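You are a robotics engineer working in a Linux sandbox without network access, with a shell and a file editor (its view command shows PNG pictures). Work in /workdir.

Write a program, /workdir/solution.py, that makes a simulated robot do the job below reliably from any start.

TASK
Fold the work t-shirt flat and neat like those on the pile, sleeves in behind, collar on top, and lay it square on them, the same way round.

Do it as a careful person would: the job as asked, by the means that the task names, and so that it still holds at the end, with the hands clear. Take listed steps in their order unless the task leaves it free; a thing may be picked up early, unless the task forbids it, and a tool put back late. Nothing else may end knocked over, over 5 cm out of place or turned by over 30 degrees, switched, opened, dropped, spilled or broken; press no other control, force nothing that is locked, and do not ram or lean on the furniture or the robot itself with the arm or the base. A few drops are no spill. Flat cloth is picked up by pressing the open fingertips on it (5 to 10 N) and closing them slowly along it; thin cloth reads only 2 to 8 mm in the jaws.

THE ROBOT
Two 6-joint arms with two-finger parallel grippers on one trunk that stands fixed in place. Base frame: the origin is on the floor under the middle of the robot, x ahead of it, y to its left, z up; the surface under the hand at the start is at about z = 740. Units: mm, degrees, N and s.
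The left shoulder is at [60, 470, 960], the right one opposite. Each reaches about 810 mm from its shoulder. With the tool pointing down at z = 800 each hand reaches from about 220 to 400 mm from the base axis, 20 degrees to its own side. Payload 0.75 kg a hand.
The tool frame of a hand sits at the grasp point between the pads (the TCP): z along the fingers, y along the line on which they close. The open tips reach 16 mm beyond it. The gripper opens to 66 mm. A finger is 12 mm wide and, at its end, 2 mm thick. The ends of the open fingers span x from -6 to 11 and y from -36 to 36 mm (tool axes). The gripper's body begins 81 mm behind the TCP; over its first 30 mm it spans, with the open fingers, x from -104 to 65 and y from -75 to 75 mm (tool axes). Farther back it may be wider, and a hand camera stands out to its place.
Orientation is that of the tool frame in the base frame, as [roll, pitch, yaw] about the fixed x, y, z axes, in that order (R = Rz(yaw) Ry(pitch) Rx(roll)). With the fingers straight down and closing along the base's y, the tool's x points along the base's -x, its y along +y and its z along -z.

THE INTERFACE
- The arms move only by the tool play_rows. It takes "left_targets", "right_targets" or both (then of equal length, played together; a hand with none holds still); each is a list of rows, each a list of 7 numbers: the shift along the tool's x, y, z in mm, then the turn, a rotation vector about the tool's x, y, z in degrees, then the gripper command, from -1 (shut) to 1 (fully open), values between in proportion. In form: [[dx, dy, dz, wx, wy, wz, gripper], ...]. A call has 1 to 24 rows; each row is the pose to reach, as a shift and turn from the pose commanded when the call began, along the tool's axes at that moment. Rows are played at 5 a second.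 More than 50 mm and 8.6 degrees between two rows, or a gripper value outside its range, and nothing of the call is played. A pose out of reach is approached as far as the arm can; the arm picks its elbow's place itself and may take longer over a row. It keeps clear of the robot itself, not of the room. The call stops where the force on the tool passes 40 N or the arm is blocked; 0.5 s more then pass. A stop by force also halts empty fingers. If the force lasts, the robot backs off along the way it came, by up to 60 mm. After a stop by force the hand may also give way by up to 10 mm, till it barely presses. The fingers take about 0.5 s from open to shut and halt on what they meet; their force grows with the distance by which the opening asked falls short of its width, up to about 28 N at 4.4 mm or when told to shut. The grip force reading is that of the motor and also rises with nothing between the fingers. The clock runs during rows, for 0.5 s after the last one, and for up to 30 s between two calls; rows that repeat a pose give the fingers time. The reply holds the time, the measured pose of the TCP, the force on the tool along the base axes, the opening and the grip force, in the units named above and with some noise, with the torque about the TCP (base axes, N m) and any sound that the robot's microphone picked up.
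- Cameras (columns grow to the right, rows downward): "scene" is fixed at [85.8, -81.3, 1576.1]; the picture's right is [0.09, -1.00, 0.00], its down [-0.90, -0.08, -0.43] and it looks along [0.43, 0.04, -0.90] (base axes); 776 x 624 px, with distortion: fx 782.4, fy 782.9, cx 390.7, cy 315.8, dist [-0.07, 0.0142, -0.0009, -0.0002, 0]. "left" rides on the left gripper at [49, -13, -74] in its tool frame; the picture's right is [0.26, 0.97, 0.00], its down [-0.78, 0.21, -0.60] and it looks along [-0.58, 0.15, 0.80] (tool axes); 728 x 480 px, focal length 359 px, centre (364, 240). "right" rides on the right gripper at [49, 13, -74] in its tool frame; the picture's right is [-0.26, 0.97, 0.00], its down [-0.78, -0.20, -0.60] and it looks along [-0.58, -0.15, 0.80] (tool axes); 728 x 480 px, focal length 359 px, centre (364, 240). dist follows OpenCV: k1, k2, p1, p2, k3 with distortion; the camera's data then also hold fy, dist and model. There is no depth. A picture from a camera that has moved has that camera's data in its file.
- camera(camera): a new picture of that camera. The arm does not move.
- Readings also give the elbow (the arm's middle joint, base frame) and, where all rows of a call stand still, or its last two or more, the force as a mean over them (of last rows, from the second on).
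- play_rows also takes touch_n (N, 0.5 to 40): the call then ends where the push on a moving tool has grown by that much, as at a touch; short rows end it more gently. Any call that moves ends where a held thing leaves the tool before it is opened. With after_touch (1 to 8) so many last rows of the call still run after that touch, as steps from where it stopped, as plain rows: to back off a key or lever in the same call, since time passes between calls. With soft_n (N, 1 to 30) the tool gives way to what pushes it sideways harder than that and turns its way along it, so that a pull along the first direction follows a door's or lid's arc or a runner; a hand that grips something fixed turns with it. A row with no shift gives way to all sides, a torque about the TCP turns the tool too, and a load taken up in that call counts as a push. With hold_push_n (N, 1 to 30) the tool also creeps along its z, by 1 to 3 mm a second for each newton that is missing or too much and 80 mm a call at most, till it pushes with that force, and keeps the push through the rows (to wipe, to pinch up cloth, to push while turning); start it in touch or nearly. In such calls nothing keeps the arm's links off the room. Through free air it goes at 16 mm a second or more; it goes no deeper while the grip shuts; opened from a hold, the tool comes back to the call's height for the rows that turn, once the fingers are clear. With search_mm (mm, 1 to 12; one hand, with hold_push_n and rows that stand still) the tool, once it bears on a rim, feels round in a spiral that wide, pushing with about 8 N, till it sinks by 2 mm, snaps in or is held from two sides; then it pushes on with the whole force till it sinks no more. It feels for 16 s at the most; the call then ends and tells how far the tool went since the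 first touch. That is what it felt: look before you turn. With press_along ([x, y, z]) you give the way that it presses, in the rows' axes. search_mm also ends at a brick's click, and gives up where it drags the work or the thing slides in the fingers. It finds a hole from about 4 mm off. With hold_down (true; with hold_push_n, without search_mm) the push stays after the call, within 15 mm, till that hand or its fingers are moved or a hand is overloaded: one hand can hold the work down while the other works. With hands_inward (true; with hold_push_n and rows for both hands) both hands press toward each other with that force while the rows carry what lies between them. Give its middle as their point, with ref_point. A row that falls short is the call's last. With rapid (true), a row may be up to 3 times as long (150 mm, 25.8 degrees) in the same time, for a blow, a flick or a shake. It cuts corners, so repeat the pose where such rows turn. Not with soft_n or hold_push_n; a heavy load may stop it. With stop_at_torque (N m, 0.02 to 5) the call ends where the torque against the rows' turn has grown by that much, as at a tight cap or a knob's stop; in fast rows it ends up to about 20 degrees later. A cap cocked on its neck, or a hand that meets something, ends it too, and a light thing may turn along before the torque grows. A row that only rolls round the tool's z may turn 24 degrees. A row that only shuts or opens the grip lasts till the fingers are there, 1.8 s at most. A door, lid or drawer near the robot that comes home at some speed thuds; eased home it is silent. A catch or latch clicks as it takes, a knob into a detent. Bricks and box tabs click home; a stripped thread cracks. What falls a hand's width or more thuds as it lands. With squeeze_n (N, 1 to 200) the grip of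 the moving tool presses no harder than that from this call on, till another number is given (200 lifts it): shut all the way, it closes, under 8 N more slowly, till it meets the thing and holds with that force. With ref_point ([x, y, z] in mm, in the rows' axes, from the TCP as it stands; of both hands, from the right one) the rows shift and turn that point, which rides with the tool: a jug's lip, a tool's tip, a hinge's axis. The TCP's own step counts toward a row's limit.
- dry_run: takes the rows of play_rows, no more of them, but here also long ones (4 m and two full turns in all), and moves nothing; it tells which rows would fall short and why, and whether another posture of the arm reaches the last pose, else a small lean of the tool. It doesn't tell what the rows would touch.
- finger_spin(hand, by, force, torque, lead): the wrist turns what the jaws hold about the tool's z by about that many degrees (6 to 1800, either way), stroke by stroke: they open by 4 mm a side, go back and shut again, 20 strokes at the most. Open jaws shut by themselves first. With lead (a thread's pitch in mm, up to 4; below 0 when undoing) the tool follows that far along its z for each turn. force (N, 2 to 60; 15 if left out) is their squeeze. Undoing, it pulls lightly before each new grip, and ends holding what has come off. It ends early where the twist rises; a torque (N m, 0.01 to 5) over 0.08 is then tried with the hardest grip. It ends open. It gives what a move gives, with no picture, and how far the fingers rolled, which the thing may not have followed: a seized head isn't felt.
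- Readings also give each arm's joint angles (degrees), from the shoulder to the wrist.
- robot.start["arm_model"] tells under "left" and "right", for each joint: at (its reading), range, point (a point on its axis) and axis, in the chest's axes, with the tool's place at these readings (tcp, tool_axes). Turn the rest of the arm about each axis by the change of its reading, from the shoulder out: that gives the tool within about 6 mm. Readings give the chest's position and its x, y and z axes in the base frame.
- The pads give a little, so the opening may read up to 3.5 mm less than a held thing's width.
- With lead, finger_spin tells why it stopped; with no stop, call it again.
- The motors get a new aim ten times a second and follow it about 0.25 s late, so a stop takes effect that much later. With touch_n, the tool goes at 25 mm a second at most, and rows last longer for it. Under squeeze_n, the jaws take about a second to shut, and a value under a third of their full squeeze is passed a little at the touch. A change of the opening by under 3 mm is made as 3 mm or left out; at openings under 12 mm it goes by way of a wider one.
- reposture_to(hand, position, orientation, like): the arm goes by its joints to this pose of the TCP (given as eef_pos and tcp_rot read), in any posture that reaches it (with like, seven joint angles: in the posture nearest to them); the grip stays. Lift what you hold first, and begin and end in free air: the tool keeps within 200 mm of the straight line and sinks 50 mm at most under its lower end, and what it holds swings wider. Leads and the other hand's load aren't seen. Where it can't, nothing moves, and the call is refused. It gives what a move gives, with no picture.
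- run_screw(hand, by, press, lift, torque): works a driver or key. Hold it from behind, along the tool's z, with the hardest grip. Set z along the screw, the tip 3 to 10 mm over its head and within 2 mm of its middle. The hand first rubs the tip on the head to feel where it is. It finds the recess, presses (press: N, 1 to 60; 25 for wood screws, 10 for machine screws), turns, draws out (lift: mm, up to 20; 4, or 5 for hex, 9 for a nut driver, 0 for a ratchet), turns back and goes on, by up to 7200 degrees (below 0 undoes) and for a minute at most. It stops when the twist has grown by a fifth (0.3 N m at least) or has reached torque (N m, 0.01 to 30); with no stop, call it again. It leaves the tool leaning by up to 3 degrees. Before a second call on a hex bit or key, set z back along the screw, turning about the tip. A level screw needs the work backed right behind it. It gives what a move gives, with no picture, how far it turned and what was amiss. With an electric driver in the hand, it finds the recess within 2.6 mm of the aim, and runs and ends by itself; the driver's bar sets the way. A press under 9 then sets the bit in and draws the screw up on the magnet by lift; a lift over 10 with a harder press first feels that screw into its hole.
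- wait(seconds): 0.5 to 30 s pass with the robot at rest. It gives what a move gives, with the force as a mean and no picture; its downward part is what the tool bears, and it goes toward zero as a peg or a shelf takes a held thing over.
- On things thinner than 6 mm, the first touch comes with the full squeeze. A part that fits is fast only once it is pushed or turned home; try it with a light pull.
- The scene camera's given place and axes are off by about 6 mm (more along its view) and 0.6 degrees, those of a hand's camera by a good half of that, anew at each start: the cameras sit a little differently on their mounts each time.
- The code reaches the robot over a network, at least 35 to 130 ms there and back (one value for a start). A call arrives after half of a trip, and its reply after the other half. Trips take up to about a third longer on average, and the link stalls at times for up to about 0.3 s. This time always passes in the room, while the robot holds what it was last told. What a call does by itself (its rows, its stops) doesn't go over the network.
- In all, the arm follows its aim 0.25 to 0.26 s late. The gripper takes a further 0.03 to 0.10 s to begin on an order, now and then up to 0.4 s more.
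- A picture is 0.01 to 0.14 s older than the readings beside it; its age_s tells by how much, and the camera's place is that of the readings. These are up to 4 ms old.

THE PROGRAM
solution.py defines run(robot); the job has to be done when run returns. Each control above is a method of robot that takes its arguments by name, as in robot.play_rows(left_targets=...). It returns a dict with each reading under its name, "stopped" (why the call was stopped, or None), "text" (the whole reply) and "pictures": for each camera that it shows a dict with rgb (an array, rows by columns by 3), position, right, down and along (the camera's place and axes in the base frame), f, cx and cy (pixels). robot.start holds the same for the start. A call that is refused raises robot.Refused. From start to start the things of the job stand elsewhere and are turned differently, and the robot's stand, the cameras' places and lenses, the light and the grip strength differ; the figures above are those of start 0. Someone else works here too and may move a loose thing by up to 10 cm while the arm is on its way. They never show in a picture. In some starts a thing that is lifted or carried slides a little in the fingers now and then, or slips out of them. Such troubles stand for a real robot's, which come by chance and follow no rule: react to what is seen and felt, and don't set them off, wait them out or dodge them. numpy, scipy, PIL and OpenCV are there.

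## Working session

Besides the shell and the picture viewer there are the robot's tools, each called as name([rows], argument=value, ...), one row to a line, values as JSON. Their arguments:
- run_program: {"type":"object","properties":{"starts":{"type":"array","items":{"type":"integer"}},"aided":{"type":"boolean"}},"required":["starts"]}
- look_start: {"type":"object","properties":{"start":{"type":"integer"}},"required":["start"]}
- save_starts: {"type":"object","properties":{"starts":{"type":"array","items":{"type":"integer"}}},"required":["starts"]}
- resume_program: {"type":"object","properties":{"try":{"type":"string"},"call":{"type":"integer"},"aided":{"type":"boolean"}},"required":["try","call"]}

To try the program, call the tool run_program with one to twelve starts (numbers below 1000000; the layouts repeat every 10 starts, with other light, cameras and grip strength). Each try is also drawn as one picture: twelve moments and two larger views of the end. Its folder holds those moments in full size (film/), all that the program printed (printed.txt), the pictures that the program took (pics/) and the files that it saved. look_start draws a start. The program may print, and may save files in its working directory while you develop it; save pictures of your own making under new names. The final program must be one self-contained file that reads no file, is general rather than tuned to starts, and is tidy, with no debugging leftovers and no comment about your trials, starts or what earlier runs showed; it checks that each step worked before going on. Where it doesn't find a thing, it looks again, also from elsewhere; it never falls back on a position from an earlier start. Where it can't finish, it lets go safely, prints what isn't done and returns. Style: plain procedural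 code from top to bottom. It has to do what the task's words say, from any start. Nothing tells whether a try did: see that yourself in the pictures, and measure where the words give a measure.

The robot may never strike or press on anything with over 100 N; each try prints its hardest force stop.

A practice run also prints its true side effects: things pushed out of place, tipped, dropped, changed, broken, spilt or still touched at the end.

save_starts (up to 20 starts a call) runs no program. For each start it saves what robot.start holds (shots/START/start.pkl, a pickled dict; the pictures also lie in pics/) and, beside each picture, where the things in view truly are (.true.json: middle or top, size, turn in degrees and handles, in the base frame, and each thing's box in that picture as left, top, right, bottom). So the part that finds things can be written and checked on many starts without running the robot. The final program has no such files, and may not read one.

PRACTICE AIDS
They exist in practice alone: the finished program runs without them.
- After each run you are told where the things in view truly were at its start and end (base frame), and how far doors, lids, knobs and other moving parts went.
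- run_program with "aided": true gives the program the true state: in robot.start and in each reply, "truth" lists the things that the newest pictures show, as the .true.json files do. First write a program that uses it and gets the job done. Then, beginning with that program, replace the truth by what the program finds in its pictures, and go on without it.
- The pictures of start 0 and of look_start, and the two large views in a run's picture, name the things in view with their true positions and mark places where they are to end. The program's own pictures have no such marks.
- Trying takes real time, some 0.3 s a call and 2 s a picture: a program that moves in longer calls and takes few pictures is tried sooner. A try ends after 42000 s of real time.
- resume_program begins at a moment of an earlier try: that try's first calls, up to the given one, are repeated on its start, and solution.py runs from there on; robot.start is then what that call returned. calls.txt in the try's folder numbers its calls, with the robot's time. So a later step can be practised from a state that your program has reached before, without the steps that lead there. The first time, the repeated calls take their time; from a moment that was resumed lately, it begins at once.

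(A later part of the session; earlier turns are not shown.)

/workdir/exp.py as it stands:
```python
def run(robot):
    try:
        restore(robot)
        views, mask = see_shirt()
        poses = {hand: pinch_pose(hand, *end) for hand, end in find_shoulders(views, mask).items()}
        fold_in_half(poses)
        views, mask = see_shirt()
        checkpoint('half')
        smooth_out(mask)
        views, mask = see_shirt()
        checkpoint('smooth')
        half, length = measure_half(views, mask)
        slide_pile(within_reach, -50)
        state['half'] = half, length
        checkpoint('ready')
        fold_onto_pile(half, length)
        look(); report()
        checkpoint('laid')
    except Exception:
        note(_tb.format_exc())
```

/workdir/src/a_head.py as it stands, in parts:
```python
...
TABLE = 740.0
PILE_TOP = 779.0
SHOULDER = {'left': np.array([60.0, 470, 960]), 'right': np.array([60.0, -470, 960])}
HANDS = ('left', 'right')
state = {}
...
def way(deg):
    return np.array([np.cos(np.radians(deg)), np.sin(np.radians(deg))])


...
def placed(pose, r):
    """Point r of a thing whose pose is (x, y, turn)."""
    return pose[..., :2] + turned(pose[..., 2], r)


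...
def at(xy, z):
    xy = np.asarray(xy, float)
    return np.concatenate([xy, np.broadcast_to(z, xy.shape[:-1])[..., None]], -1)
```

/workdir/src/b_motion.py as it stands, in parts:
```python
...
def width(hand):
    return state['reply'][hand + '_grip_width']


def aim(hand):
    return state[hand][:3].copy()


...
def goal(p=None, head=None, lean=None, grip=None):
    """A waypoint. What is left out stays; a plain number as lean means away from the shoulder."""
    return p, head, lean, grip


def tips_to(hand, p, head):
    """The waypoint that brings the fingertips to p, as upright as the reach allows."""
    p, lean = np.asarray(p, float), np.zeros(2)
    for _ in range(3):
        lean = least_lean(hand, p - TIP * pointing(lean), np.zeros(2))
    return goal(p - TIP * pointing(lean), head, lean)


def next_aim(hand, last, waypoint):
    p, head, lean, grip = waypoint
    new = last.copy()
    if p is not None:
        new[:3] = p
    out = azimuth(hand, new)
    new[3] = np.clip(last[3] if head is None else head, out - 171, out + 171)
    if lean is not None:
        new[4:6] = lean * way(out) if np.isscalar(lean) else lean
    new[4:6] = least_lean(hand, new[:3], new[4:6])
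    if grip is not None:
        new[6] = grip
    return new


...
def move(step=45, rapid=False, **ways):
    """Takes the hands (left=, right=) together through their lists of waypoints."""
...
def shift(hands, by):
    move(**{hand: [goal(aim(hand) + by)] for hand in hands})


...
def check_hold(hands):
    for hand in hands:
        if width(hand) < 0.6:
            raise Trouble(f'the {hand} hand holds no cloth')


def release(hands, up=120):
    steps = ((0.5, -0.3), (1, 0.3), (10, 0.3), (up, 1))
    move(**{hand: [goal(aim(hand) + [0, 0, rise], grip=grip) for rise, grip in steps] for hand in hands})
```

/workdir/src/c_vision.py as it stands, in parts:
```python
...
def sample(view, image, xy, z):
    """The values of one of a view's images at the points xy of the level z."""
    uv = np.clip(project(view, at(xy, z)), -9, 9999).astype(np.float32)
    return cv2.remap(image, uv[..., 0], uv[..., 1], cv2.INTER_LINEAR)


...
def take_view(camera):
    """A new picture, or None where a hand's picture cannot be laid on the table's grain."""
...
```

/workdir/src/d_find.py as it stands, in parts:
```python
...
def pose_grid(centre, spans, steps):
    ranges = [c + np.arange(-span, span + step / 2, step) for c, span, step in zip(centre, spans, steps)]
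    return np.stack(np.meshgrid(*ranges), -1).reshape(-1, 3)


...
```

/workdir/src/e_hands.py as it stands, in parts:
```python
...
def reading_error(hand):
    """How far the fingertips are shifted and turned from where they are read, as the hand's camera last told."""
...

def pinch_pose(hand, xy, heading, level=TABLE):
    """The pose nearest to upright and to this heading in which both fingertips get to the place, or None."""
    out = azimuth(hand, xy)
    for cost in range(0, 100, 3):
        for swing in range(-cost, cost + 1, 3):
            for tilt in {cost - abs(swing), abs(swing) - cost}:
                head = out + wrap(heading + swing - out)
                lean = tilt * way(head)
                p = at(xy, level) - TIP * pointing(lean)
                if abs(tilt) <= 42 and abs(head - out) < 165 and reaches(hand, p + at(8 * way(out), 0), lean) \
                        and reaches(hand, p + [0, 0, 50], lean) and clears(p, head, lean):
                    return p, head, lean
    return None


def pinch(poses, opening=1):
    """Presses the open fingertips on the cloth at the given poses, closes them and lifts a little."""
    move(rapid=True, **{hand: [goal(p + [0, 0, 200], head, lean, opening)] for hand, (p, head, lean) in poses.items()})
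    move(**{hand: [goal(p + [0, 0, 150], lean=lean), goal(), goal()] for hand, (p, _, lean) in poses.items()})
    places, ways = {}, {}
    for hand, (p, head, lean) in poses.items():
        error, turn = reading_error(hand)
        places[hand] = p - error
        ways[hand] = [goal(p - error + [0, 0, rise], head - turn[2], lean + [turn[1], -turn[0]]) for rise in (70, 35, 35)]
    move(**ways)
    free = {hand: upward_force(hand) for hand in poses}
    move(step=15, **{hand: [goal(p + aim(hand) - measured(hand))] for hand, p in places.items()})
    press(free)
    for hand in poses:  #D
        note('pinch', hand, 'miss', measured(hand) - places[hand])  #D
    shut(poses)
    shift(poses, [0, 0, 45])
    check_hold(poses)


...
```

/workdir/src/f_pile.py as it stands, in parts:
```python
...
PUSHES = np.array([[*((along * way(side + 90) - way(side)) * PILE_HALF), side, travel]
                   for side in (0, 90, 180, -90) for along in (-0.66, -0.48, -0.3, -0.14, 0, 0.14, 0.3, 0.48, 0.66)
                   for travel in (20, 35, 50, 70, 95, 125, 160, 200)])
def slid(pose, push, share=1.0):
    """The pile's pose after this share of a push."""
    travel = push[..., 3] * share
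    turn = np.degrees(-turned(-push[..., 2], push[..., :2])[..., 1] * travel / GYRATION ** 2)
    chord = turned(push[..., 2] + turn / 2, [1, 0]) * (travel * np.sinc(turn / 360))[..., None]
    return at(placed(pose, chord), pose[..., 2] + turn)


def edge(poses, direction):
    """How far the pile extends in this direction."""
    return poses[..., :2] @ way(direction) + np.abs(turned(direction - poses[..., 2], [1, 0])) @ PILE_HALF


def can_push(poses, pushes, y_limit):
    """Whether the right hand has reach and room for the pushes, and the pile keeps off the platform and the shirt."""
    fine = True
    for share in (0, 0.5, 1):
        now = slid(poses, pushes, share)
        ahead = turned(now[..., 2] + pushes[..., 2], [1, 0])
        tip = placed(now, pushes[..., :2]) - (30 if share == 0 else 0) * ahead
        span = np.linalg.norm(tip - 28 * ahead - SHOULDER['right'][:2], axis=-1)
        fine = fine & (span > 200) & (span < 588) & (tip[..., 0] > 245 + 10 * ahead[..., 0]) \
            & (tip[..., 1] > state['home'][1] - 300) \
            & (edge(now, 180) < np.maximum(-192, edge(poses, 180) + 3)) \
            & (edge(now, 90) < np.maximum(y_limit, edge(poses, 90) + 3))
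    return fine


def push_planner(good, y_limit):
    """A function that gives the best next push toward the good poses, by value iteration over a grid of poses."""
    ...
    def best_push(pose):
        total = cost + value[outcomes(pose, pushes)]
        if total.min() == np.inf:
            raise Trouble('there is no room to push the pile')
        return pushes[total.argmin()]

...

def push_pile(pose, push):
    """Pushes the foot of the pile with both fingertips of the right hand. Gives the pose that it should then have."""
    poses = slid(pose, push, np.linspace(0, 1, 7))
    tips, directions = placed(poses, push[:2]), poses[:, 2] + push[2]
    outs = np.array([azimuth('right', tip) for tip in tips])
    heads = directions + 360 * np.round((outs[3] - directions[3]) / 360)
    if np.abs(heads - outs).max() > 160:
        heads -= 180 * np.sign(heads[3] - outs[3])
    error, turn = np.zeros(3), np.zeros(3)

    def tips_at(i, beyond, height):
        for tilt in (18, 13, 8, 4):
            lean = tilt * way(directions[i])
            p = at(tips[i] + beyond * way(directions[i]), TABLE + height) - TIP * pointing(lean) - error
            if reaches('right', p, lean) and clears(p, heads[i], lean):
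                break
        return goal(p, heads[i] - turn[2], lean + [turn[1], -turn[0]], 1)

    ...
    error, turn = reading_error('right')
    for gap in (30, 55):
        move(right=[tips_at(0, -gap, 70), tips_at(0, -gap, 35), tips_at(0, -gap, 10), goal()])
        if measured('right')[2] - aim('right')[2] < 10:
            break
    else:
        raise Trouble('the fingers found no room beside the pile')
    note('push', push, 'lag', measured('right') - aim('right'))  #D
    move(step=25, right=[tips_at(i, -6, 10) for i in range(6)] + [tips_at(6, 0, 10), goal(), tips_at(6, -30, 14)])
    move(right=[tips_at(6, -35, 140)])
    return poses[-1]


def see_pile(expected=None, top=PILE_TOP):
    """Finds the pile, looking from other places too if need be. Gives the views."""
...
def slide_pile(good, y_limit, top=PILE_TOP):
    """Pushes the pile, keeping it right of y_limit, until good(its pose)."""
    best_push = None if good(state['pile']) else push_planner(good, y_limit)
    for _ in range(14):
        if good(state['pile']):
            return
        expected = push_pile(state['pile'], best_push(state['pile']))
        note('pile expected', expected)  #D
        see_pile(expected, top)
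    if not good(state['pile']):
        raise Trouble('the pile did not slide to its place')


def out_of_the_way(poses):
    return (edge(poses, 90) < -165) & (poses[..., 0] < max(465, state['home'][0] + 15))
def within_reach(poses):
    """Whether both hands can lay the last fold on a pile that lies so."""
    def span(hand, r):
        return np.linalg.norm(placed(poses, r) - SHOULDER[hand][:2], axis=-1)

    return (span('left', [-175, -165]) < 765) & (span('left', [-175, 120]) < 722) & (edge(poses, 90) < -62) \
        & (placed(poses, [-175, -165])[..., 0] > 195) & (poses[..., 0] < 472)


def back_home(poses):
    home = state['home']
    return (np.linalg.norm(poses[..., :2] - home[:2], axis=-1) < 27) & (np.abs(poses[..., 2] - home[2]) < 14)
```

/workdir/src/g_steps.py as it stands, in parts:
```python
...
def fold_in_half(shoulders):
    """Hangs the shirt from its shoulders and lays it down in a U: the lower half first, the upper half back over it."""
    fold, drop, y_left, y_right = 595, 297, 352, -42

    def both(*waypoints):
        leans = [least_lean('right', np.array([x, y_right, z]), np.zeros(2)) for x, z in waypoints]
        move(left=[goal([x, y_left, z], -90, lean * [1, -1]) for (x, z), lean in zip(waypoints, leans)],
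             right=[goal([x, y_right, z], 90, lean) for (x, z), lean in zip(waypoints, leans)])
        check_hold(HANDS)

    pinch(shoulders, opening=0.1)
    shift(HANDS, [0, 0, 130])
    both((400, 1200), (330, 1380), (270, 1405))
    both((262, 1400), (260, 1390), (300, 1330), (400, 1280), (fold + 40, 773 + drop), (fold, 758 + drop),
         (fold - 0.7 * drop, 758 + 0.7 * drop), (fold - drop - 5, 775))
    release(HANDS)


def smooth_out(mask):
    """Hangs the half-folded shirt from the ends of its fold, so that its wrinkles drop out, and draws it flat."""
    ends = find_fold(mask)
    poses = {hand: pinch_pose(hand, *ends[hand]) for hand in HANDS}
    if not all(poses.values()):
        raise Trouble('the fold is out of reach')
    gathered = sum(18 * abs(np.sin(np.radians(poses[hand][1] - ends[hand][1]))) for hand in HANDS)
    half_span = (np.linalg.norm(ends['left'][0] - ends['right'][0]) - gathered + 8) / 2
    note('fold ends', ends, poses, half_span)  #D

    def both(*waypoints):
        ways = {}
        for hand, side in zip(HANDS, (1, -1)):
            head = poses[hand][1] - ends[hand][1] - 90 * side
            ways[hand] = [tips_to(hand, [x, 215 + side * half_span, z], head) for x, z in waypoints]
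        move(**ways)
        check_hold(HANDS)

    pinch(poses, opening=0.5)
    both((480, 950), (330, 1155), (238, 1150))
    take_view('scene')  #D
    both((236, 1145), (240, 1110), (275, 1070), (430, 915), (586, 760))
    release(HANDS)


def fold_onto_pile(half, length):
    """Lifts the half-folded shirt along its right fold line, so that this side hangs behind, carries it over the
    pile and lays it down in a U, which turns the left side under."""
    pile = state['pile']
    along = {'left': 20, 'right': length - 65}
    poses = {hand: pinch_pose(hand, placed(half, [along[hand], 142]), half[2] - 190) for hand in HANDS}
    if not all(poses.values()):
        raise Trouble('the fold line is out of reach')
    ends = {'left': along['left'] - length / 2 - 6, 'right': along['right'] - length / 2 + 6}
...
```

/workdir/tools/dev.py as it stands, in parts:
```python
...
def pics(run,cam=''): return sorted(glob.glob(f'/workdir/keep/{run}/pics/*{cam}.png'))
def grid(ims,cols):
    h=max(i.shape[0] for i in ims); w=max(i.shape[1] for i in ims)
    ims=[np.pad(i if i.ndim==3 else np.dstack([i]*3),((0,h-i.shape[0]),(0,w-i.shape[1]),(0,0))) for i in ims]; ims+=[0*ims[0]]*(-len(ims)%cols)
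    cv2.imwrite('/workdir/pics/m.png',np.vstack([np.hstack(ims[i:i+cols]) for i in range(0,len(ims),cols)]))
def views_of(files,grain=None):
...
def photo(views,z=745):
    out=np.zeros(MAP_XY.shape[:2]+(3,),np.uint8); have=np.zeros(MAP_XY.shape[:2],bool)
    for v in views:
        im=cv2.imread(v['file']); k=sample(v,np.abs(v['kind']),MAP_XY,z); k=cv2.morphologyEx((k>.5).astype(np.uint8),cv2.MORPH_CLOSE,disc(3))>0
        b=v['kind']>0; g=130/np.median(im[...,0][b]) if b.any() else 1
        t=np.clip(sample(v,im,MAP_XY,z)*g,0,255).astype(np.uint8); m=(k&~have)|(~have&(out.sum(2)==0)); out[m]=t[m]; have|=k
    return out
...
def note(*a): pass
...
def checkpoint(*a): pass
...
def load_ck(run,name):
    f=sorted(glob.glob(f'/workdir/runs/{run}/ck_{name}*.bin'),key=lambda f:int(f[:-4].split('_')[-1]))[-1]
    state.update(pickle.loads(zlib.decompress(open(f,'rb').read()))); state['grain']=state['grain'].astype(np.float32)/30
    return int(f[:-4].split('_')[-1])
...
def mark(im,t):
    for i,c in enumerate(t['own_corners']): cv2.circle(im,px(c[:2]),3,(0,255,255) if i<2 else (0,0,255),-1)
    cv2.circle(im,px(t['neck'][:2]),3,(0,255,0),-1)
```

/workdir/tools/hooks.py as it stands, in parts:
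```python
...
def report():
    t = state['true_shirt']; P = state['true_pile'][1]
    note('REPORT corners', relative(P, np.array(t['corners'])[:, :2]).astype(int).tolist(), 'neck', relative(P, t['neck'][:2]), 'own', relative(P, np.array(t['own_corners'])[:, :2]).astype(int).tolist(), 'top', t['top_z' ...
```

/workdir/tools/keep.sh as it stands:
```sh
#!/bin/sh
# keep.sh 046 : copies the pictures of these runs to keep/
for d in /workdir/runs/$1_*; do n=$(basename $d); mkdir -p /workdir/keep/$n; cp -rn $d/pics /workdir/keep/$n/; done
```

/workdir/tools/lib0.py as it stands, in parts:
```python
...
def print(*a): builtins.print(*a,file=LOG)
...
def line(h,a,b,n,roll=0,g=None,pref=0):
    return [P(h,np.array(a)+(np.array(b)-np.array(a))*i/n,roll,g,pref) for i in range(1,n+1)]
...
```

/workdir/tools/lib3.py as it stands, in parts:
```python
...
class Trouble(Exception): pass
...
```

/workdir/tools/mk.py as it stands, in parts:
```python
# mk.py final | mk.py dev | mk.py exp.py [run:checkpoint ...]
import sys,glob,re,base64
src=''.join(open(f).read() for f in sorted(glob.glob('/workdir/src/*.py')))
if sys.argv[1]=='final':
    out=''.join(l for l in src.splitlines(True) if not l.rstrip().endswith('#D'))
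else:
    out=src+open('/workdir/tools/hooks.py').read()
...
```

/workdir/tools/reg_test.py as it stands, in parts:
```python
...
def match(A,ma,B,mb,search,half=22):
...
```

View /workdir/runs/046_start36/film.png

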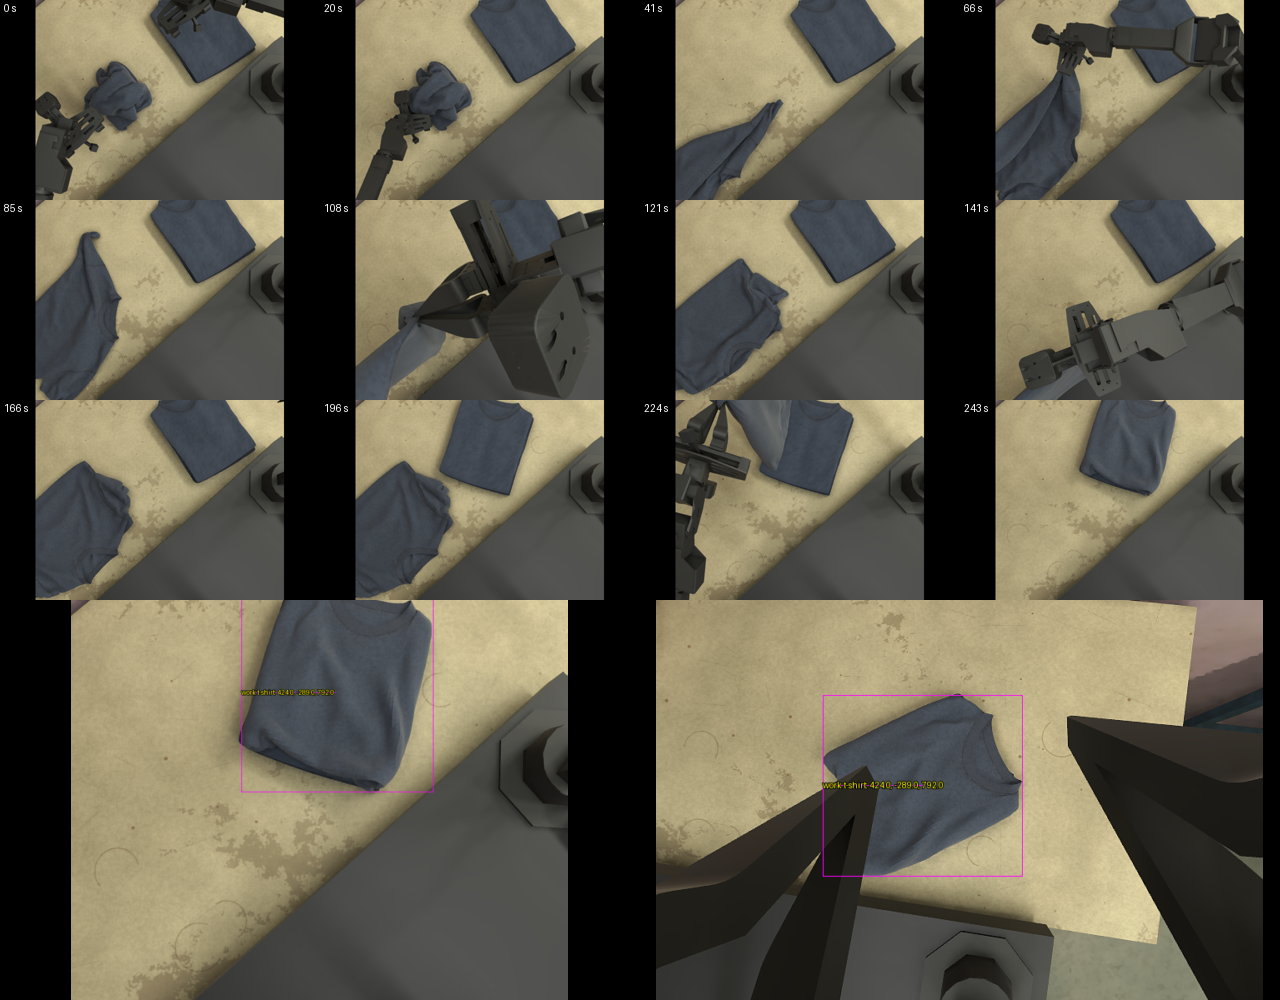

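```bash
cd /workdir
cat >> tools/dev.py <<'E'
def look_at(run,ck):
    """views of the last look before this checkpoint"""
    n=load_ck(run,ck); L=[l.split() for l in open(f'/workdir/runs/{run}/log.txt') if re.match(r' #\d+ picture',l)]
    F=pics(run)[-len(L):]; idx=[i for i,l in enumerate(L) if int(l[0][1:])<=n]; i=max(i for i in idx if L[i][2]=='scene')
    return views_of([F[k] for k in idx if i<=k<i+4 and int(L[k][0][1:])-int(L[i][0][1:])<=4],state['grain'])
def pile_view(v,P,z=800,s=1.0,hu=240,hv=200,box=True):
    r,c=np.mgrid[0:int(2*hu/s),0:int(2*hv/s)]; xy=placed(P,np.stack([hu-r*s,hv-c*s],-1))
    im=cv2.imread(v['file']); b=v['kind']>0; g=150/np.median(im[...,0][b])
    t=np.clip(sample(v,im,xy,z)*g,0,255).astype(np.uint8)
    if box: cv2.rectangle(t,(int((hv-143)/s),int((hu-186)/s)),(int((hv+143)/s),int((hu+186)/s)),(0,0,255),1)
    return t
E
cat > /tmp/c.py <<'E'
exec(open('/workdir/tools/dev.py').read())
ims=[]
for r in ('046_start36','047_start37'):
    for ck in ('half','smooth'):
        V=look_at(r,ck); im=photo(V); mark(im,state['true_shirt']); ims.append(cv2.resize(im[160:420,180:530],None,fx=1.4,fy=1.4))
    V=look_at(r,'laid'); ims+=[pile_view(v,state['pile']) for v in (V[0],V[-1])]
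grid(ims,4)
E
python3 /tmp/c.py
```

```text
(no output)
```

View /workdir/pics/m.png

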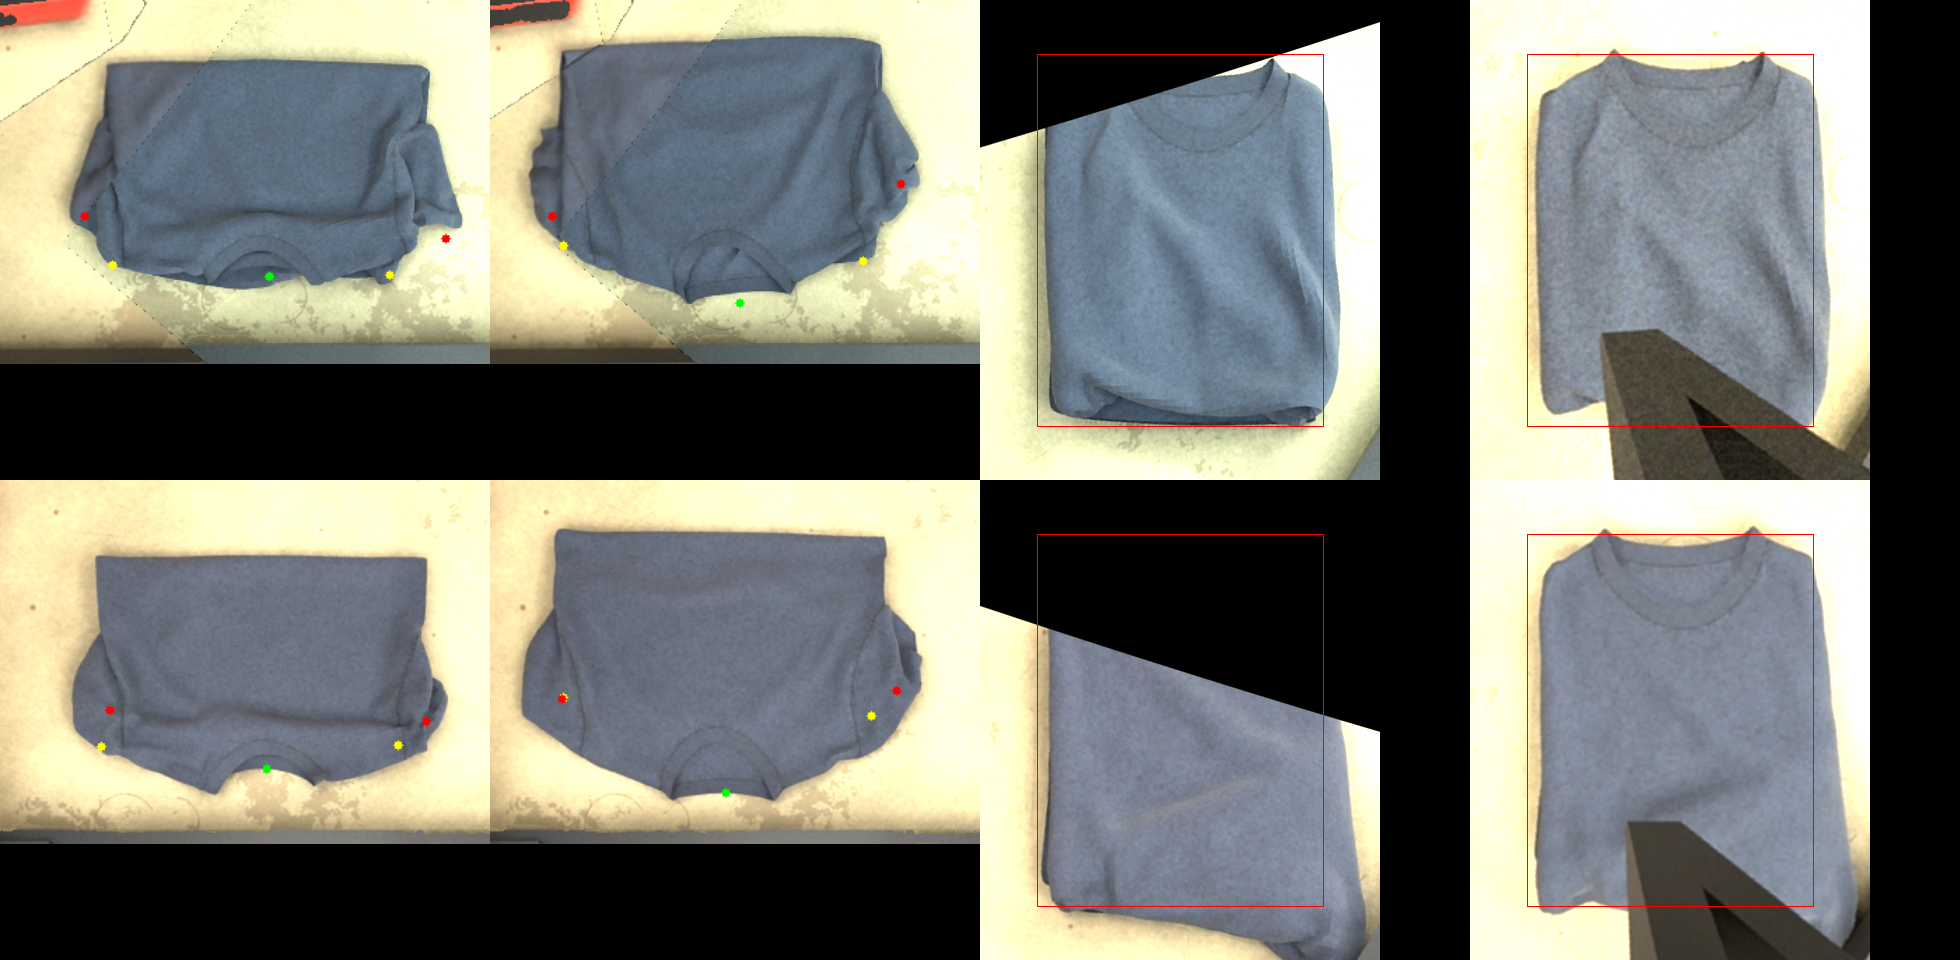

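```bash
cd /workdir && sed -n '/CHECKPOINT smooth/,/CHECKPOINT ready/p' runs/047_start37/log.txt | grep -E "^pile|^push|TRUE pile|reading" | cut -c1-120; sed -n '/CHECKPOINT smooth/,/CHECKPOINT ready/p' runs/047_start37/log.txt | grep -A3 "^push" | grep "#" | cut -c1-100 | head -8; sed -n '/CHECKPOINT ready/,$p' runs/046_start36/log.txt | cut -c1-110
```

```text
  TRUE pile [ 407. -373.  -15.] [ 405. -367.  -13.]
reading error right [-1.3  5.4  0. ] [ 0.9  2.3 -0.1]
push [ -55.8 -143.    90.    70. ] lag [3.7 5.1 1.5]
pile expected [ 422.4 -301.9  -29.7]
pile [ 429.4 -287.9  -28.2] 0.67
  TRUE pile [ 436. -296.  -30.] [ 439. -296.  -28.]
reading error right [ 2.9 -2.6  0. ] [-1.9 -0.8 -1.5]
push [-186.    94.4    0.    50. ] lag [2.2 3.8 5.7]
pile expected [ 469.  -318.1  -46.4]
pile [ 447.  -296.1  -38.9] 0.64
  TRUE pile [ 450. -305.  -38.] [ 463. -311.  -40.]
reading error right [ 1.7 -3.5  0. ] [-1.9 -0.7 -1.5]
push [-186.    94.4    0.    35. ] lag [2.2 5.3 6.7]
pile expected [ 471.6 -320.9  -51.6]
pile [ 454.6 -298.4  -43.3] 0.65
  TRUE pile [ 457. -309.  -43.] [ 471. -316.  -45.]
reading error right [ 1.3 -3.6  0. ] [-2.  -0.5 -1.5]
push [-186.    94.4    0.    20. ] lag [2.1 4.1 7.7]
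pile expected [ 468.3 -313.   -50.5]
pile [ 456.3 -299.5  -44.5] 0.64
  TRUE pile [ 458. -310.  -44.] [ 473. -316.  -46.]
reading error right [ 2.2 -2.6  0. ] [-2.1 -0.5 -1.6]
push [-186.    94.4    0.    20. ] lag [3.4 3.1 6.7]
pile expected [ 469.6 -314.3  -51.8]
pile [ 460.1 -301.8  -45.8] 0.64
  TRUE pile [ 460. -312.  -45.] [ 475. -318.  -47.]
reading error right [0.3 3.5 0. ] [-0.9  2.9 -0.6]
push [186.  -68.6 180.   20. ] lag [ 3.4  6.7 -0.9]
pile expected [ 446.8 -286.9  -51.1]
pile [ 441.3 -285.4  -51.1] 0.66
  TRUE pile [ 441. -295.  -49.] [ 449. -292.  -54.]
reading error right [ 2.4 -2.7  0. ] [-2.1 -0.4 -1.6]
push [-186.    68.6    0.    35. ] lag [2.2 3.7 7.6]
pile expected [ 461.  -314.3  -60.3]
pile [ 447.  -292.8  -54.2] 0.61
  TRUE pile [ 446. -303.  -53.] [ 457. -303.  -58.]
reading error right [ 1.6 -2.2  0. ] [-2.1 -0.5 -1.7]
push [-186.    68.6    0.    20. ] lag [0.9 4.6 7.9]
pile expected [ 458.  -309.5  -59.5]
pile [ 448.  -294.   -54.6] 0.61
  TRUE pile [ 447. -305.  -54.] [ 458. -304.  -59.]
reading error right [ 1.6 -2.2  0. ] [-2.1 -0.5 -1.6]
push [-186.    68.6    0.    20. ] lag [-0.1  3.3  7.7]
pile expected [ 458.8 -310.8  -59.9]
pile [ 449.8 -294.8  -56.2] 0.61
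  TRUE pile [ 448. -306.  -55.] [ 459. -306.  -60.]
reading error right [ 1.9 -2.1  0. ] [-2.2 -0.5 -1.6]
push [-186.    42.9    0.    20. ] lag [0.2 5.4 6.7]
pile expected [ 460.4 -311.7  -59.5]
pile [ 454.9 -304.7  -58.2] 0.62
 #95 t172.7 r [ 289 -431  770   60    4    3] err [-4  4 -3] F [-2  0 -4] w 66.0 0.1
 #96 t173.9 r [ 284 -439  895   60   11   15] err [-6  5 -7] F [-1  0 -3] w 66.0 0.0
 #105 t187.8 r [382 -90 769 -45  12 -11] err [ 1 -2  3] F [-4 -6  2] w 66.0 0.0
 #106 t189.0 r [379 -87 895 -45  12 -11] err [ -2  -4 -10] F [ 1 -1 -2] w 66.0 0.0
 #115 t201.4 r [407 -86 769 -50  11 -12] err [ 2 -2  2] F [-5 -7  2] w 66.0 0.0
 #116 t202.6 r [403 -82 895 -50  11 -12] err [  2  -6 -12] F [ 0 -1 -2] w 66.0 0.2
 #125 t214.6 r [399 -79 769 -49  11 -12] err [ 1 -2  3] F [-5 -6  2] w 66.0 0.2
 #126 t215.8 r [396 -75 895 -49  11 -12] err [  2  -5 -11] F [ 0  0 -1] w 66.0 0.0
CHECKPOINT ready 112
 #113 t201.7 l [471 -97 960 112  23 -32] err [1 2 0] F [-7 10 -2] w 66.0 0.1
 #113 t201.7 r [ 625 -346  960  112    5    1] err [ 0 -2 -1] F [-12  -3  -2] w 65.8 0.0
 #114 picture left
reading error left [14.5 -2.5 -0. ] [ 0.4 -0.5  0.4]
 #115 picture right
  TRUE pile [ 438. -311.  -59.] [ 450. -303.  -59.]
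reading error right [21.3 -0.3 -0. ] [ 2.1 -0.3  0.7]
 #116 t204.6 l [ 480  200 1050    0    0    0] err [  0   0 -12] F [ 0  0 -3] w 66.0 0.1
 #116 t204.6 r [ 400 -250 1050   30    0    0] err [ 5  1 -3] F [6 4 2] w 65.8 0.1
 #117 t206.1 l [598  57 952  -8  39  -5] err [-2  1 -4] F [-8  8 -2] w 66.0 0.0
 #117 t206.1 r [326  46 956  -8   2   4] err [-1 -2 -2] F [ -6 -10  -2] w 65.8 0.0
 #118 t207.6 l [598  57 902  -8  39  -5] err [ 2 -1  6] F [0 0 2] w 66.0 0.0
 #118 t207.6 r [326  46 906  -8   0   1] err [1 0 3] F [1 2 3] w 65.8 0.1
 #119 picture left
reading error left [15.5  0.3 -0. ] [ 0.3 -0.2  0.5]
 #120 picture right
  TRUE pile [ 438. -311.  -59.] [ 450. -303.  -59.]
reading error right [11.7 -2.6 -0. ] [2.3 1.5 0.4]
 #121 t209.8 l [582  57 787  -8  38  -6] err [ 3 -1  7] F [ 2 -1  2] w 66.0 0.1
 #121 t209.8 r [315  48 791  -8   1  -2] err [6 0 3] F [1 3 2] w 65.8 0.1
 #122 t211.0 l [580  58 746  -8  38  -6] err [ 6 -3 16] F [-6  6 10] w 65.8 0.1
 #122 t211.0 r [309  48 753  -8   1  -2] err [ 9 -1  5] F [ 1 -1  4] w 65.8 0.1
 #123 t211.9 r [309  48 747  -8   1  -2] err [10 -1 11] F [-1 -3  9] w 66.0 0.1
pinch left miss [ 3.5 -1.5  9.3]
pinch right miss [ 3.9 -0.4  1.7]
 #124 t214.3 l [581  58 746  -8  38  -6] err [ 4 -8 16] F [-3  1  8] w 5.1 17.7
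 #124 t214.3 r [310  48 747  -8   1  -2] err [ 9  2 11] F [-2 -6  9] w 6.1 17.9
 #125 t215.2 l [581  58 791  -8  38  -6] err [ -2  -2 -13] F [ 8 -8 -4] w 4.6 15.8
 #125 t215.2 r [310  48 792  -8   1  -2] err [  5  -6 -16] F [ 4  7 -3] w 6.0 17.4
widths 4.6 6.0
 #126 t216.1 l [581  58 821  -8  38  -6] err [ -3  -2 -14] F [ 6 -7 -3] w 4.6 16.2
 #126 t216.1 r [310  48 822  -8   1  -2] err [  4  -8 -19] F [ 0  0 -3] w 6.0 17.5
 #127 t221.1 l [ 500   97 1280   80   43  -36] err [  2  -4 -10] F [ 6 -4  3] w 4.6 16.0
 #127 t221.1 r [ 500 -197 1280   80   38   24] err [-2  4 -3] F [-4 -2 -6] w 5.8 16.8
 #128 t223.4 l [ 455  -95 1269  112   47  -67] err [ 1  1 -5] F [-1  0 -2] w 4.3 16.3
 #128 t223.4 r [ 603 -347 1269  112   49   11] err [-3 12  0] F [-8  1 -6] w 5.7 16.7
CHECKPOINT hang 128
 #129 picture scene
  TRUE shirt [[623, -339, 1240], [622, -304, 891], [548, -267, 794], [587, -216, 1118]] [630, -384, 1144] 0.09
 #130 t226.9 l [ 228 -235 1057   94   13  -55] err [3 1 0] F [0 0 0] w 4.3 15.6
 #130 t226.9 r [ 376 -487 1057  112    0    0] err [ 1  5 -1] F [4 1 2] w 5.5 16.9
 #131 t230.3 l [456 -94 808 112  16 -23] err [-4 -4  4] F [-5  4  2] w 4.3 15.5
 #131 t230.3 r [ 604 -346  808  112    0    0] err [-2  0  1] F [-10  -2   3] w 5.8 17.0
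 #132 t238.0 l [456 -94 928 112  19 -27] err [ -2   0 -22] F [ 0  0 -3] w 65.8 0.1
 #132 t238.0 r [ 604 -346  928  112    0    0] err [ -2   0 -16] F [ 0  0 -4] w 65.7 0.1
 #133 t242.4 l [ 380  260 1320  135   33  -22] err [-1  2 -4] F [ 1 -2 -3] w 65.8 0.1
 #133 t242.4 r [ 400 -420 1330 -160   38    6] err [ 0 -1 -4] F [-1 -1 -6] w 65.7 0.0
 #134 picture scene
  TRUE shirt [[592, -361, 783], [474, -380, 781], [487, -276, 780], [451, -297, 799]] [523, -456, 781] 0.3 841
 #135 picture left
 #136 picture right
REPORT corners [[132, 123], [-174, 117], [-177, -144], [159, -141]] neck [168.7 -16.2] own [[122, 91], [78, -1
CHECKPOINT laid 136
```

```bash
cd /workdir && python3 - <<'E'
p='src/f_pile.py'; s=open(p).read()
s=s.replace("& (tip[..., 1] > state['home'][1] - 300) \\","& (tip[..., 1] > state['home'][1] - 300) & (tip[..., 1] < y_limit - 35) \\")
s=s.replace('''def push_pile(pose, push):
    """Pushes the foot of the pile with both fingertips of the right hand. Gives the pose that it should then have."""''','''def push_pile(pose, push, slack):
    """Pushes the foot of the pile with both fingertips of the right hand, taking it to lie this much inside the
    pile's outline. Gives the pose that the pile should then have."""''')
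s=s.replace("""    move(step=25, right=[tips_at(i, -6, 10) for i in range(6)] + [tips_at(6, 0, 10), goal(), tips_at(6, -30, 14)])
""","""    move(step=25, right=[tips_at(i, slack - 6, 10) for i in range(6)] + [tips_at(6, slack, 10), goal(), tips_at(6, -30, 14)])
""")
a=s.index("    best_push = None if good"); b=s.index("    if not good(state['pile']):\n        raise")
s=s[:a]+'''    best_push = None if good(state['pile']) else push_planner(good, y_limit)
    slack = dict.fromkeys(PUSHES[:, 2], 0)
    for _ in range(16):
        if good(state['pile']):
            return
        push = best_push(state['pile'])
        expected = push_pile(state['pile'], push, slack[push[2]])
        note('pile expected', expected, 'slack', slack[push[2]])  #D
        see_pile(expected, top)
        short = (placed(expected, push[:2]) - placed(state['pile'], push[:2])) @ way(expected[2] + push[2])
        slack[push[2]] = np.clip(slack[push[2]] + 0.7 * short, -12, 30)
'''+s[b:]
s=s.replace("[-175, -165]) < 765","[-175, -165]) < 770")
open(p,'w').write(s)

p='src/e_hands.py'; s=open(p).read()
s=s.replace('''def pinch_pose(hand, xy, heading, level=TABLE):
    """The pose nearest to upright and to this heading in which both fingertips get to the place, or None."""''','''def pinch_pose(hand, xy, heading, level=TABLE, slant=0):
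    """The pose nearest to this heading and slant in which both fingertips get to the place, or None."""''')
s=s.replace("for tilt in {cost - abs(swing), abs(swing) - cost}:","for tilt in {slant + cost - abs(swing), slant - cost + abs(swing)}:")
open(p,'w').write(s)

p='src/b_motion.py'; s=open(p).read()
s=s.replace("""    if p is not None:
        new[:3] = p
""","""    if p is not None:
        arm = p - SHOULDER[hand]
        new[:3] = SHOULDER[hand] + arm * min(1, 792 / np.linalg.norm(arm))
""")
s=s.replace("steps = ((0.5, -0.3), (1, 0.3), (10, 0.3), (up, 1))","steps = ((1.5, -0.3), (3, 0.3), (12, 0.3), (up, 1))")
open(p,'w').write(s)

p='src/g_steps.py'; s=open(p).read()
s=s.replace("fold, drop, y_left, y_right = 595, 297, 352, -42","fold, drop, y_left, y_right = 595, 292, 352, -42")
s=s.replace("both((236, 1145), (240, 1110), (275, 1070), (430, 915), (586, 760))","both((238, 1145), (242, 1105), (268, 1040), (440, 895), (592, 760))")
a=s.index('def fold_onto_pile')
s=s[:a]+'''def take_fold_line(half, length):
    """Pinches all layers at two places on the right fold line. Gives how far these lie from the cross fold."""
    for extra in (0, 12, 20):
        along = {'left': 18, 'right': min(length - 65, 638 - length) - extra}
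        poses = {hand: pinch_pose(hand, placed(half, [along[hand], 147]), half[2] - 190, slant=21) for hand in HANDS}
        if not all(poses.values()):
            raise Trouble('the fold line is out of reach')
        pinch(poses, lift=18)
        note('widths', width('left'), width('right'), along)  #D
        if width('right') > 5.2 - extra / 20:
            return along
        shift(HANDS, [0, 0, -14])
        release(HANDS)
    raise Trouble('the right hand does not get all layers')


def fold_onto_pile(half, length):
    """Lifts the half-folded shirt along its right fold line, so that this side hangs behind, carries it over the
    pile and lays it down in a U, which turns the left side under."""
    pile = state['pile']
    head = pile[2] + 170
    move(rapid=True, **{hand: [goal(at(placed(pile, [u, 125]), 960), head, 0), goal(), goal()]
                        for hand, u in zip(HANDS, (-170, 110))})
    errors = {hand: reading_error(hand)[0] for hand in HANDS}
    move(rapid=True, left=[goal([480, 200, 1050], 0, 0)], right=[goal([400, -250, 1050], 30, 0)])

    along = take_fold_line(half, length)
    ends = {'left': along['left'] - length / 2 - 5, 'right': along['right'] - length / 2 + 5}
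    half_span = (ends['right'] - ends['left']) / 2
    middle = (aim('left') + aim('right'))[:2] / 2
    shift(HANDS, [0, 0, 60])
    swing = [(0, middle + [0, 60], 1000), (20, (450, 130), 1200), (55, (480, 60), 1270), (90, (500, -50), 1280)]
    move(**{hand: [goal(at(centre + side * half_span * way(turn), z), turn - 10, 21 * way(-10))
                   for turn, centre, z in swing] for hand, side in zip(HANDS, (1, -1))})
    check_hold(HANDS)

    def lay(step, *waypoints):
        move(step, **{hand: [tips_to(hand, at(placed(pile, [ends[hand], v]), PILE_TOP + height) - errors[hand], head)
                             for v, height in waypoints] for hand in HANDS})
        check_hold(HANDS)

    lay(45, (120, 490), (115, 485))
    checkpoint('hang')  #D
    take_view('scene')  #D
    lay(35, (10, 455), (-95, 370), (-150, 326), (-150, 280))
    take_view('scene'); report()  #D
    lay(30, (-120, 250), (-10, 140), (100, 32), (128, 14))
    release(HANDS)


def pat_down():
    """Presses the folds of the laid shirt flat with the open fingertips."""
    places = [(-150, -85, 0), (-150, 0, 0), (-150, 85, 0), (-70, 108, 90), (60, 108, 90), (60, -108, 90),
              (-40, -108, 90), (-120, -112, 90), (-80, -55, 90), (30, -40, 90)]
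    for u, v, turn in places:
        xy = placed(state['pile'], [u, v])
        heading = state['pile'][2] + turn
        pose = pinch_pose('right', xy, heading, PILE_TOP + 9)
        if pose:
            p, head, lean = pose
            move(right=[goal(p + [0, 0, 80], head, lean, 0.6), goal(p + [0, 0, 15]), goal(p), goal(p + [0, 0, 1]),
                        goal(p + [0, 0, 80])])
            take_view('scene'); report()  #D
'''
open(p,'w').write(s)

p='src/e_hands.py'; s=open(p).read()
s=s.replace("def pinch(poses, opening=1):","def pinch(poses, opening=1, lift=45):").replace("shift(poses, [0, 0, 45])","shift(poses, [0, 0, lift])")
open(p,'w').write(s)
E
cat > /tmp/sim.py <<'E'
exec(open('/workdir/tools/dev.py').read())
rng=np.random.default_rng(1)
homes=[(501,-427,21),(399,-268,10),(399,-308,16),(491,-438,-12),(452,-245,10),(385,-465,3),(403,-433,-8),(405,-367,-13),(411,-416,12),(455,-424,-10)]
for h in homes[int(sys.argv[1])::2]:
    state['home']=np.array(h,float)-[12,0,0]; P=[(g,push_planner(g,y)) for g,y in ((out_of_the_way,50),(within_reach,-50),(back_home,150))]
    res=[]
    for t in range(12):
        p=state['home'].copy(); r=[]
        for g,b in P:
            n=0
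            try:
                while not g(p) and n<16:
                    q=b(p).copy(); q[3]+=rng.normal(0,7); p=slid(p,q)+rng.normal(0,[4,4,1.5]); n+=1
            except Trouble: n=-1
            r.append(n)
        res.append(r)
    print(h,np.array(res).T.tolist())
E
(python3 /tmp/sim.py 0 & python3 /tmp/sim.py 1; wait)
```

```text
(399, -268, 10) [[1, 1, 1, 1, 1, 1, 1, 1, 1, 1, 1, 1], [6, 16, 16, 7, 16, 6, 5, 8, 9, 5, -1, 6], [8, 7, 5, 8, 16, 6, 10, 7, 8, 5, 9, 11]]
(491, -438, -12) [[0, 0, 0, 0, 0, 0, 0, 0, 0, 0, 0, 0], [3, 16, 5, 8, 3, 4, 3, 4, 3, 3, 16, 15], [2, 8, 2, 3, 3, 3, 5, 3, 6, 2, 7, 2]]
(385, -465, 3) [[0, 0, 0, 0, 0, 0, 0, 0, 0, 0, 0, 0], [6, 14, 16, 4, 8, 8, 14, 6, 4, 10, 7, 4], [7, 14, 1, 12, 13, 4, 6, 7, 8, 13, 6, 14]]
(405, -367, -13) [[0, 0, 0, 0, 0, 0, 0, 0, 0, 0, 0, 0], [3, 4, 3, 3, 3, 3, 3, 3, 3, 3, 3, 3], [5, 9, 4, 4, 5, 6, 4, 8, 5, 7, 4, 7]]
(455, -424, -10) [[0, 0, 0, 0, 0, 0, 0, 0, 0, 0, 0, 0], [2, 3, 2, 2, 2, 2, 2, 2, 2, 2, 2, 2], [2, 2, 2, 2, 2, 2, 2, 2, 2, 2, 3, 2]]
(501, -427, 21) [[0, 0, 0, 0, 0, 0, 0, 0, 0, 0, 0, 0], [4, 4, 4, 4, 4, 6, 4, 4, 4, 4, 4, 4], [4, 3, 3, 4, 3, 2, 3, 3, 3, 3, 2, 4]]
(399, -308, 16) [[1, 1, 1, 1, 1, 1, 1, 1, 1, 1, 1, 1], [5, 8, 7, 5, 14, 7, 5, 12, 9, 4, 15, 6], [11, 12, 12, 8, 11, 7, 7, 7, 4, 7, 4, 9]]
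(452, -245, 10) [[1, 1, 1, 1, 1, 1, 1, 1, 1, 1, 1, 1], [3, 16, 6, 3, 3, 4, 3, 4, 5, 3, 4, 4], [3, 8, 7, 16, 9, 7, 3, 4, 3, 3, 4, 3]]
(403, -433, -8) [[0, 0, 0, 0, 0, 0, 0, 0, 0, 0, 0, 0], [3, 14, 13, 10, 16, 9, 13, 3, 16, 3, 8, 4], [11, 4, 6, 5, 6, 4, 9, 6, 6, 4, 8, 5]]
(411, -416, 12) [[0, 0, 0, 0, 0, 0, 0, 0, 0, 0, 0, 0], [3, 3, 3, 3, 3, 3, 3, 3, 3, 3, 3, 3], [3, 9, 6, 3, 5, 4, 6, 4, 7, 5, 5, 6]]
```

```bash
cd /workdir && python3 - <<'E'
p='src/f_pile.py'; s=open(p).read()
s=s.replace(" & (tip[..., 1] < y_limit - 35) \\"," & (tip[..., 1] < y_limit + 10) \\")
s=s.replace("np.maximum(-192, edge(poses, 180) + 3)","np.maximum(max(-190, edge(state['home'], 180)), edge(poses, 180) + 3)")
s=s.replace("axis=-1) < 27) & (np.abs(poses[..., 2] - home[2]) < 14)","axis=-1) < 31) & (np.abs(poses[..., 2] - home[2]) < 19)")
s=s.replace("(edge(poses, 90) < -62)","(edge(poses, 90) < -55)")
open(p,'w').write(s)
E
sed -i 's/(within_reach,-50)/(within_reach,-45)/' /tmp/sim.py; (python3 /tmp/sim.py 0 & python3 /tmp/sim.py 1; wait); python3 - <<'E'
exec(open('/workdir/tools/dev.py').read())
for t in range(-75,-25,5):
    G=pose_grid((450,-300,t),(100,100,0),(2,2,1)); g=G[within_reach(G)]
    print(t,len(g)*4,g.min(0)[:2] if len(g) else '',g.max(0)[:2] if len(g) else '')
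E
```

```text
(501, -427, 21) [[0, 0, 0, 0, 0, 0, 0, 0, 0, 0, 0, 0], [5, 4, 4, 5, 4, 4, 4, 4, 4, 5, 4, 4], [7, 3, 4, 2, 3, 2, 2, 3, 3, 2, 3, 2]]
(399, -308, 16) [[1, 1, 1, 1, 1, 1, 1, 1, 1, 1, 1, 1], [2, 2, 4, 3, 4, 5, 3, 3, 3, 4, 4, 3], [16, 3, 4, 6, 7, 12, 8, 4, 4, 4, 8, -1]]
(452, -245, 10) [[1, 1, 1, 1, 1, 1, 1, 1, 1, 1, 1, 1], [3, 5, 3, 3, 4, 3, 3, 4, 3, 3, 3, 3], [3, 4, 5, 4, 4, 3, 11, 3, 3, 5, 3, 3]]
(403, -433, -8) [[0, 0, 0, 0, 0, 0, 0, 0, 0, 0, 0, 0], [16, 2, 3, 1, 2, 3, 3, 3, 5, 4, 7, 8], [8, 5, 4, 5, 12, 7, 4, 4, 5, 10, 7, -1]]
(411, -416, 12) [[0, 0, 0, 0, 0, 0, 0, 0, 0, 0, 0, 0], [3, 5, 3, 3, 5, 3, 4, 4, 16, 4, 16, 3], [6, 5, 4, 11, 10, 7, 3, 4, 8, 4, -1, 4]]
(399, -268, 10) [[1, 1, 1, 1, 1, 1, 1, 1, 1, 1, 1, 1], [4, 6, 3, 3, 4, 5, 5, 4, 3, 5, 4, 14], [4, 8, -1, 5, 5, 6, 6, 5, 13, 10, 7, 9]]
(491, -438, -12) [[0, 0, 0, 0, 0, 0, 0, 0, 0, 0, 0, 0], [6, 8, 3, 2, 3, 2, 3, 3, 3, 3, 9, 16], [4, 2, 2, 2, 2, 2, 3, 2, 6, 8, 5, 5]]
(385, -465, 3) [[0, 0, 0, 0, 0, 0, 0, 0, 0, 0, 0, 0], [2, 3, 7, 6, 11, 6, 3, 11, 5, 3, 5, 3], [9, 4, 5, 3, 6, 8, 10, 5, 9, 7, 8, 7]]
(405, -367, -13) [[0, 0, 0, 0, 0, 0, 0, 0, 0, 0, 0, 0], [3, 3, 3, 2, 3, 3, 2, 4, 3, 2, 2, 6], [8, 3, 5, 6, 10, 9, 6, 6, 4, 5, 6, 7]]
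(455, -424, -10) [[0, 0, 0, 0, 0, 0, 0, 0, 0, 0, 0, 0], [2, 2, 2, 2, 2, 2, 3, 3, 2, 2, 2, 4], [2, 2, 3, 2, 2, 2, 2, 4, 5, 2, 2, 2]]
-75 1920 [ 400. -322.] [ 466. -272.]
-70 2100 [ 410. -334.] [ 470. -280.]
-65 2156 [ 420. -342.] [ 470. -286.]
-60 2412 [ 426. -352.] [ 470. -288.]
-55 1752 [ 432. -336.] [ 470. -290.]
-50 896 [ 434. -316.] [ 470. -290.]
-45 172 [ 436. -294.] [ 470. -288.]
-40 0  
-35 0  
-30 0  
```

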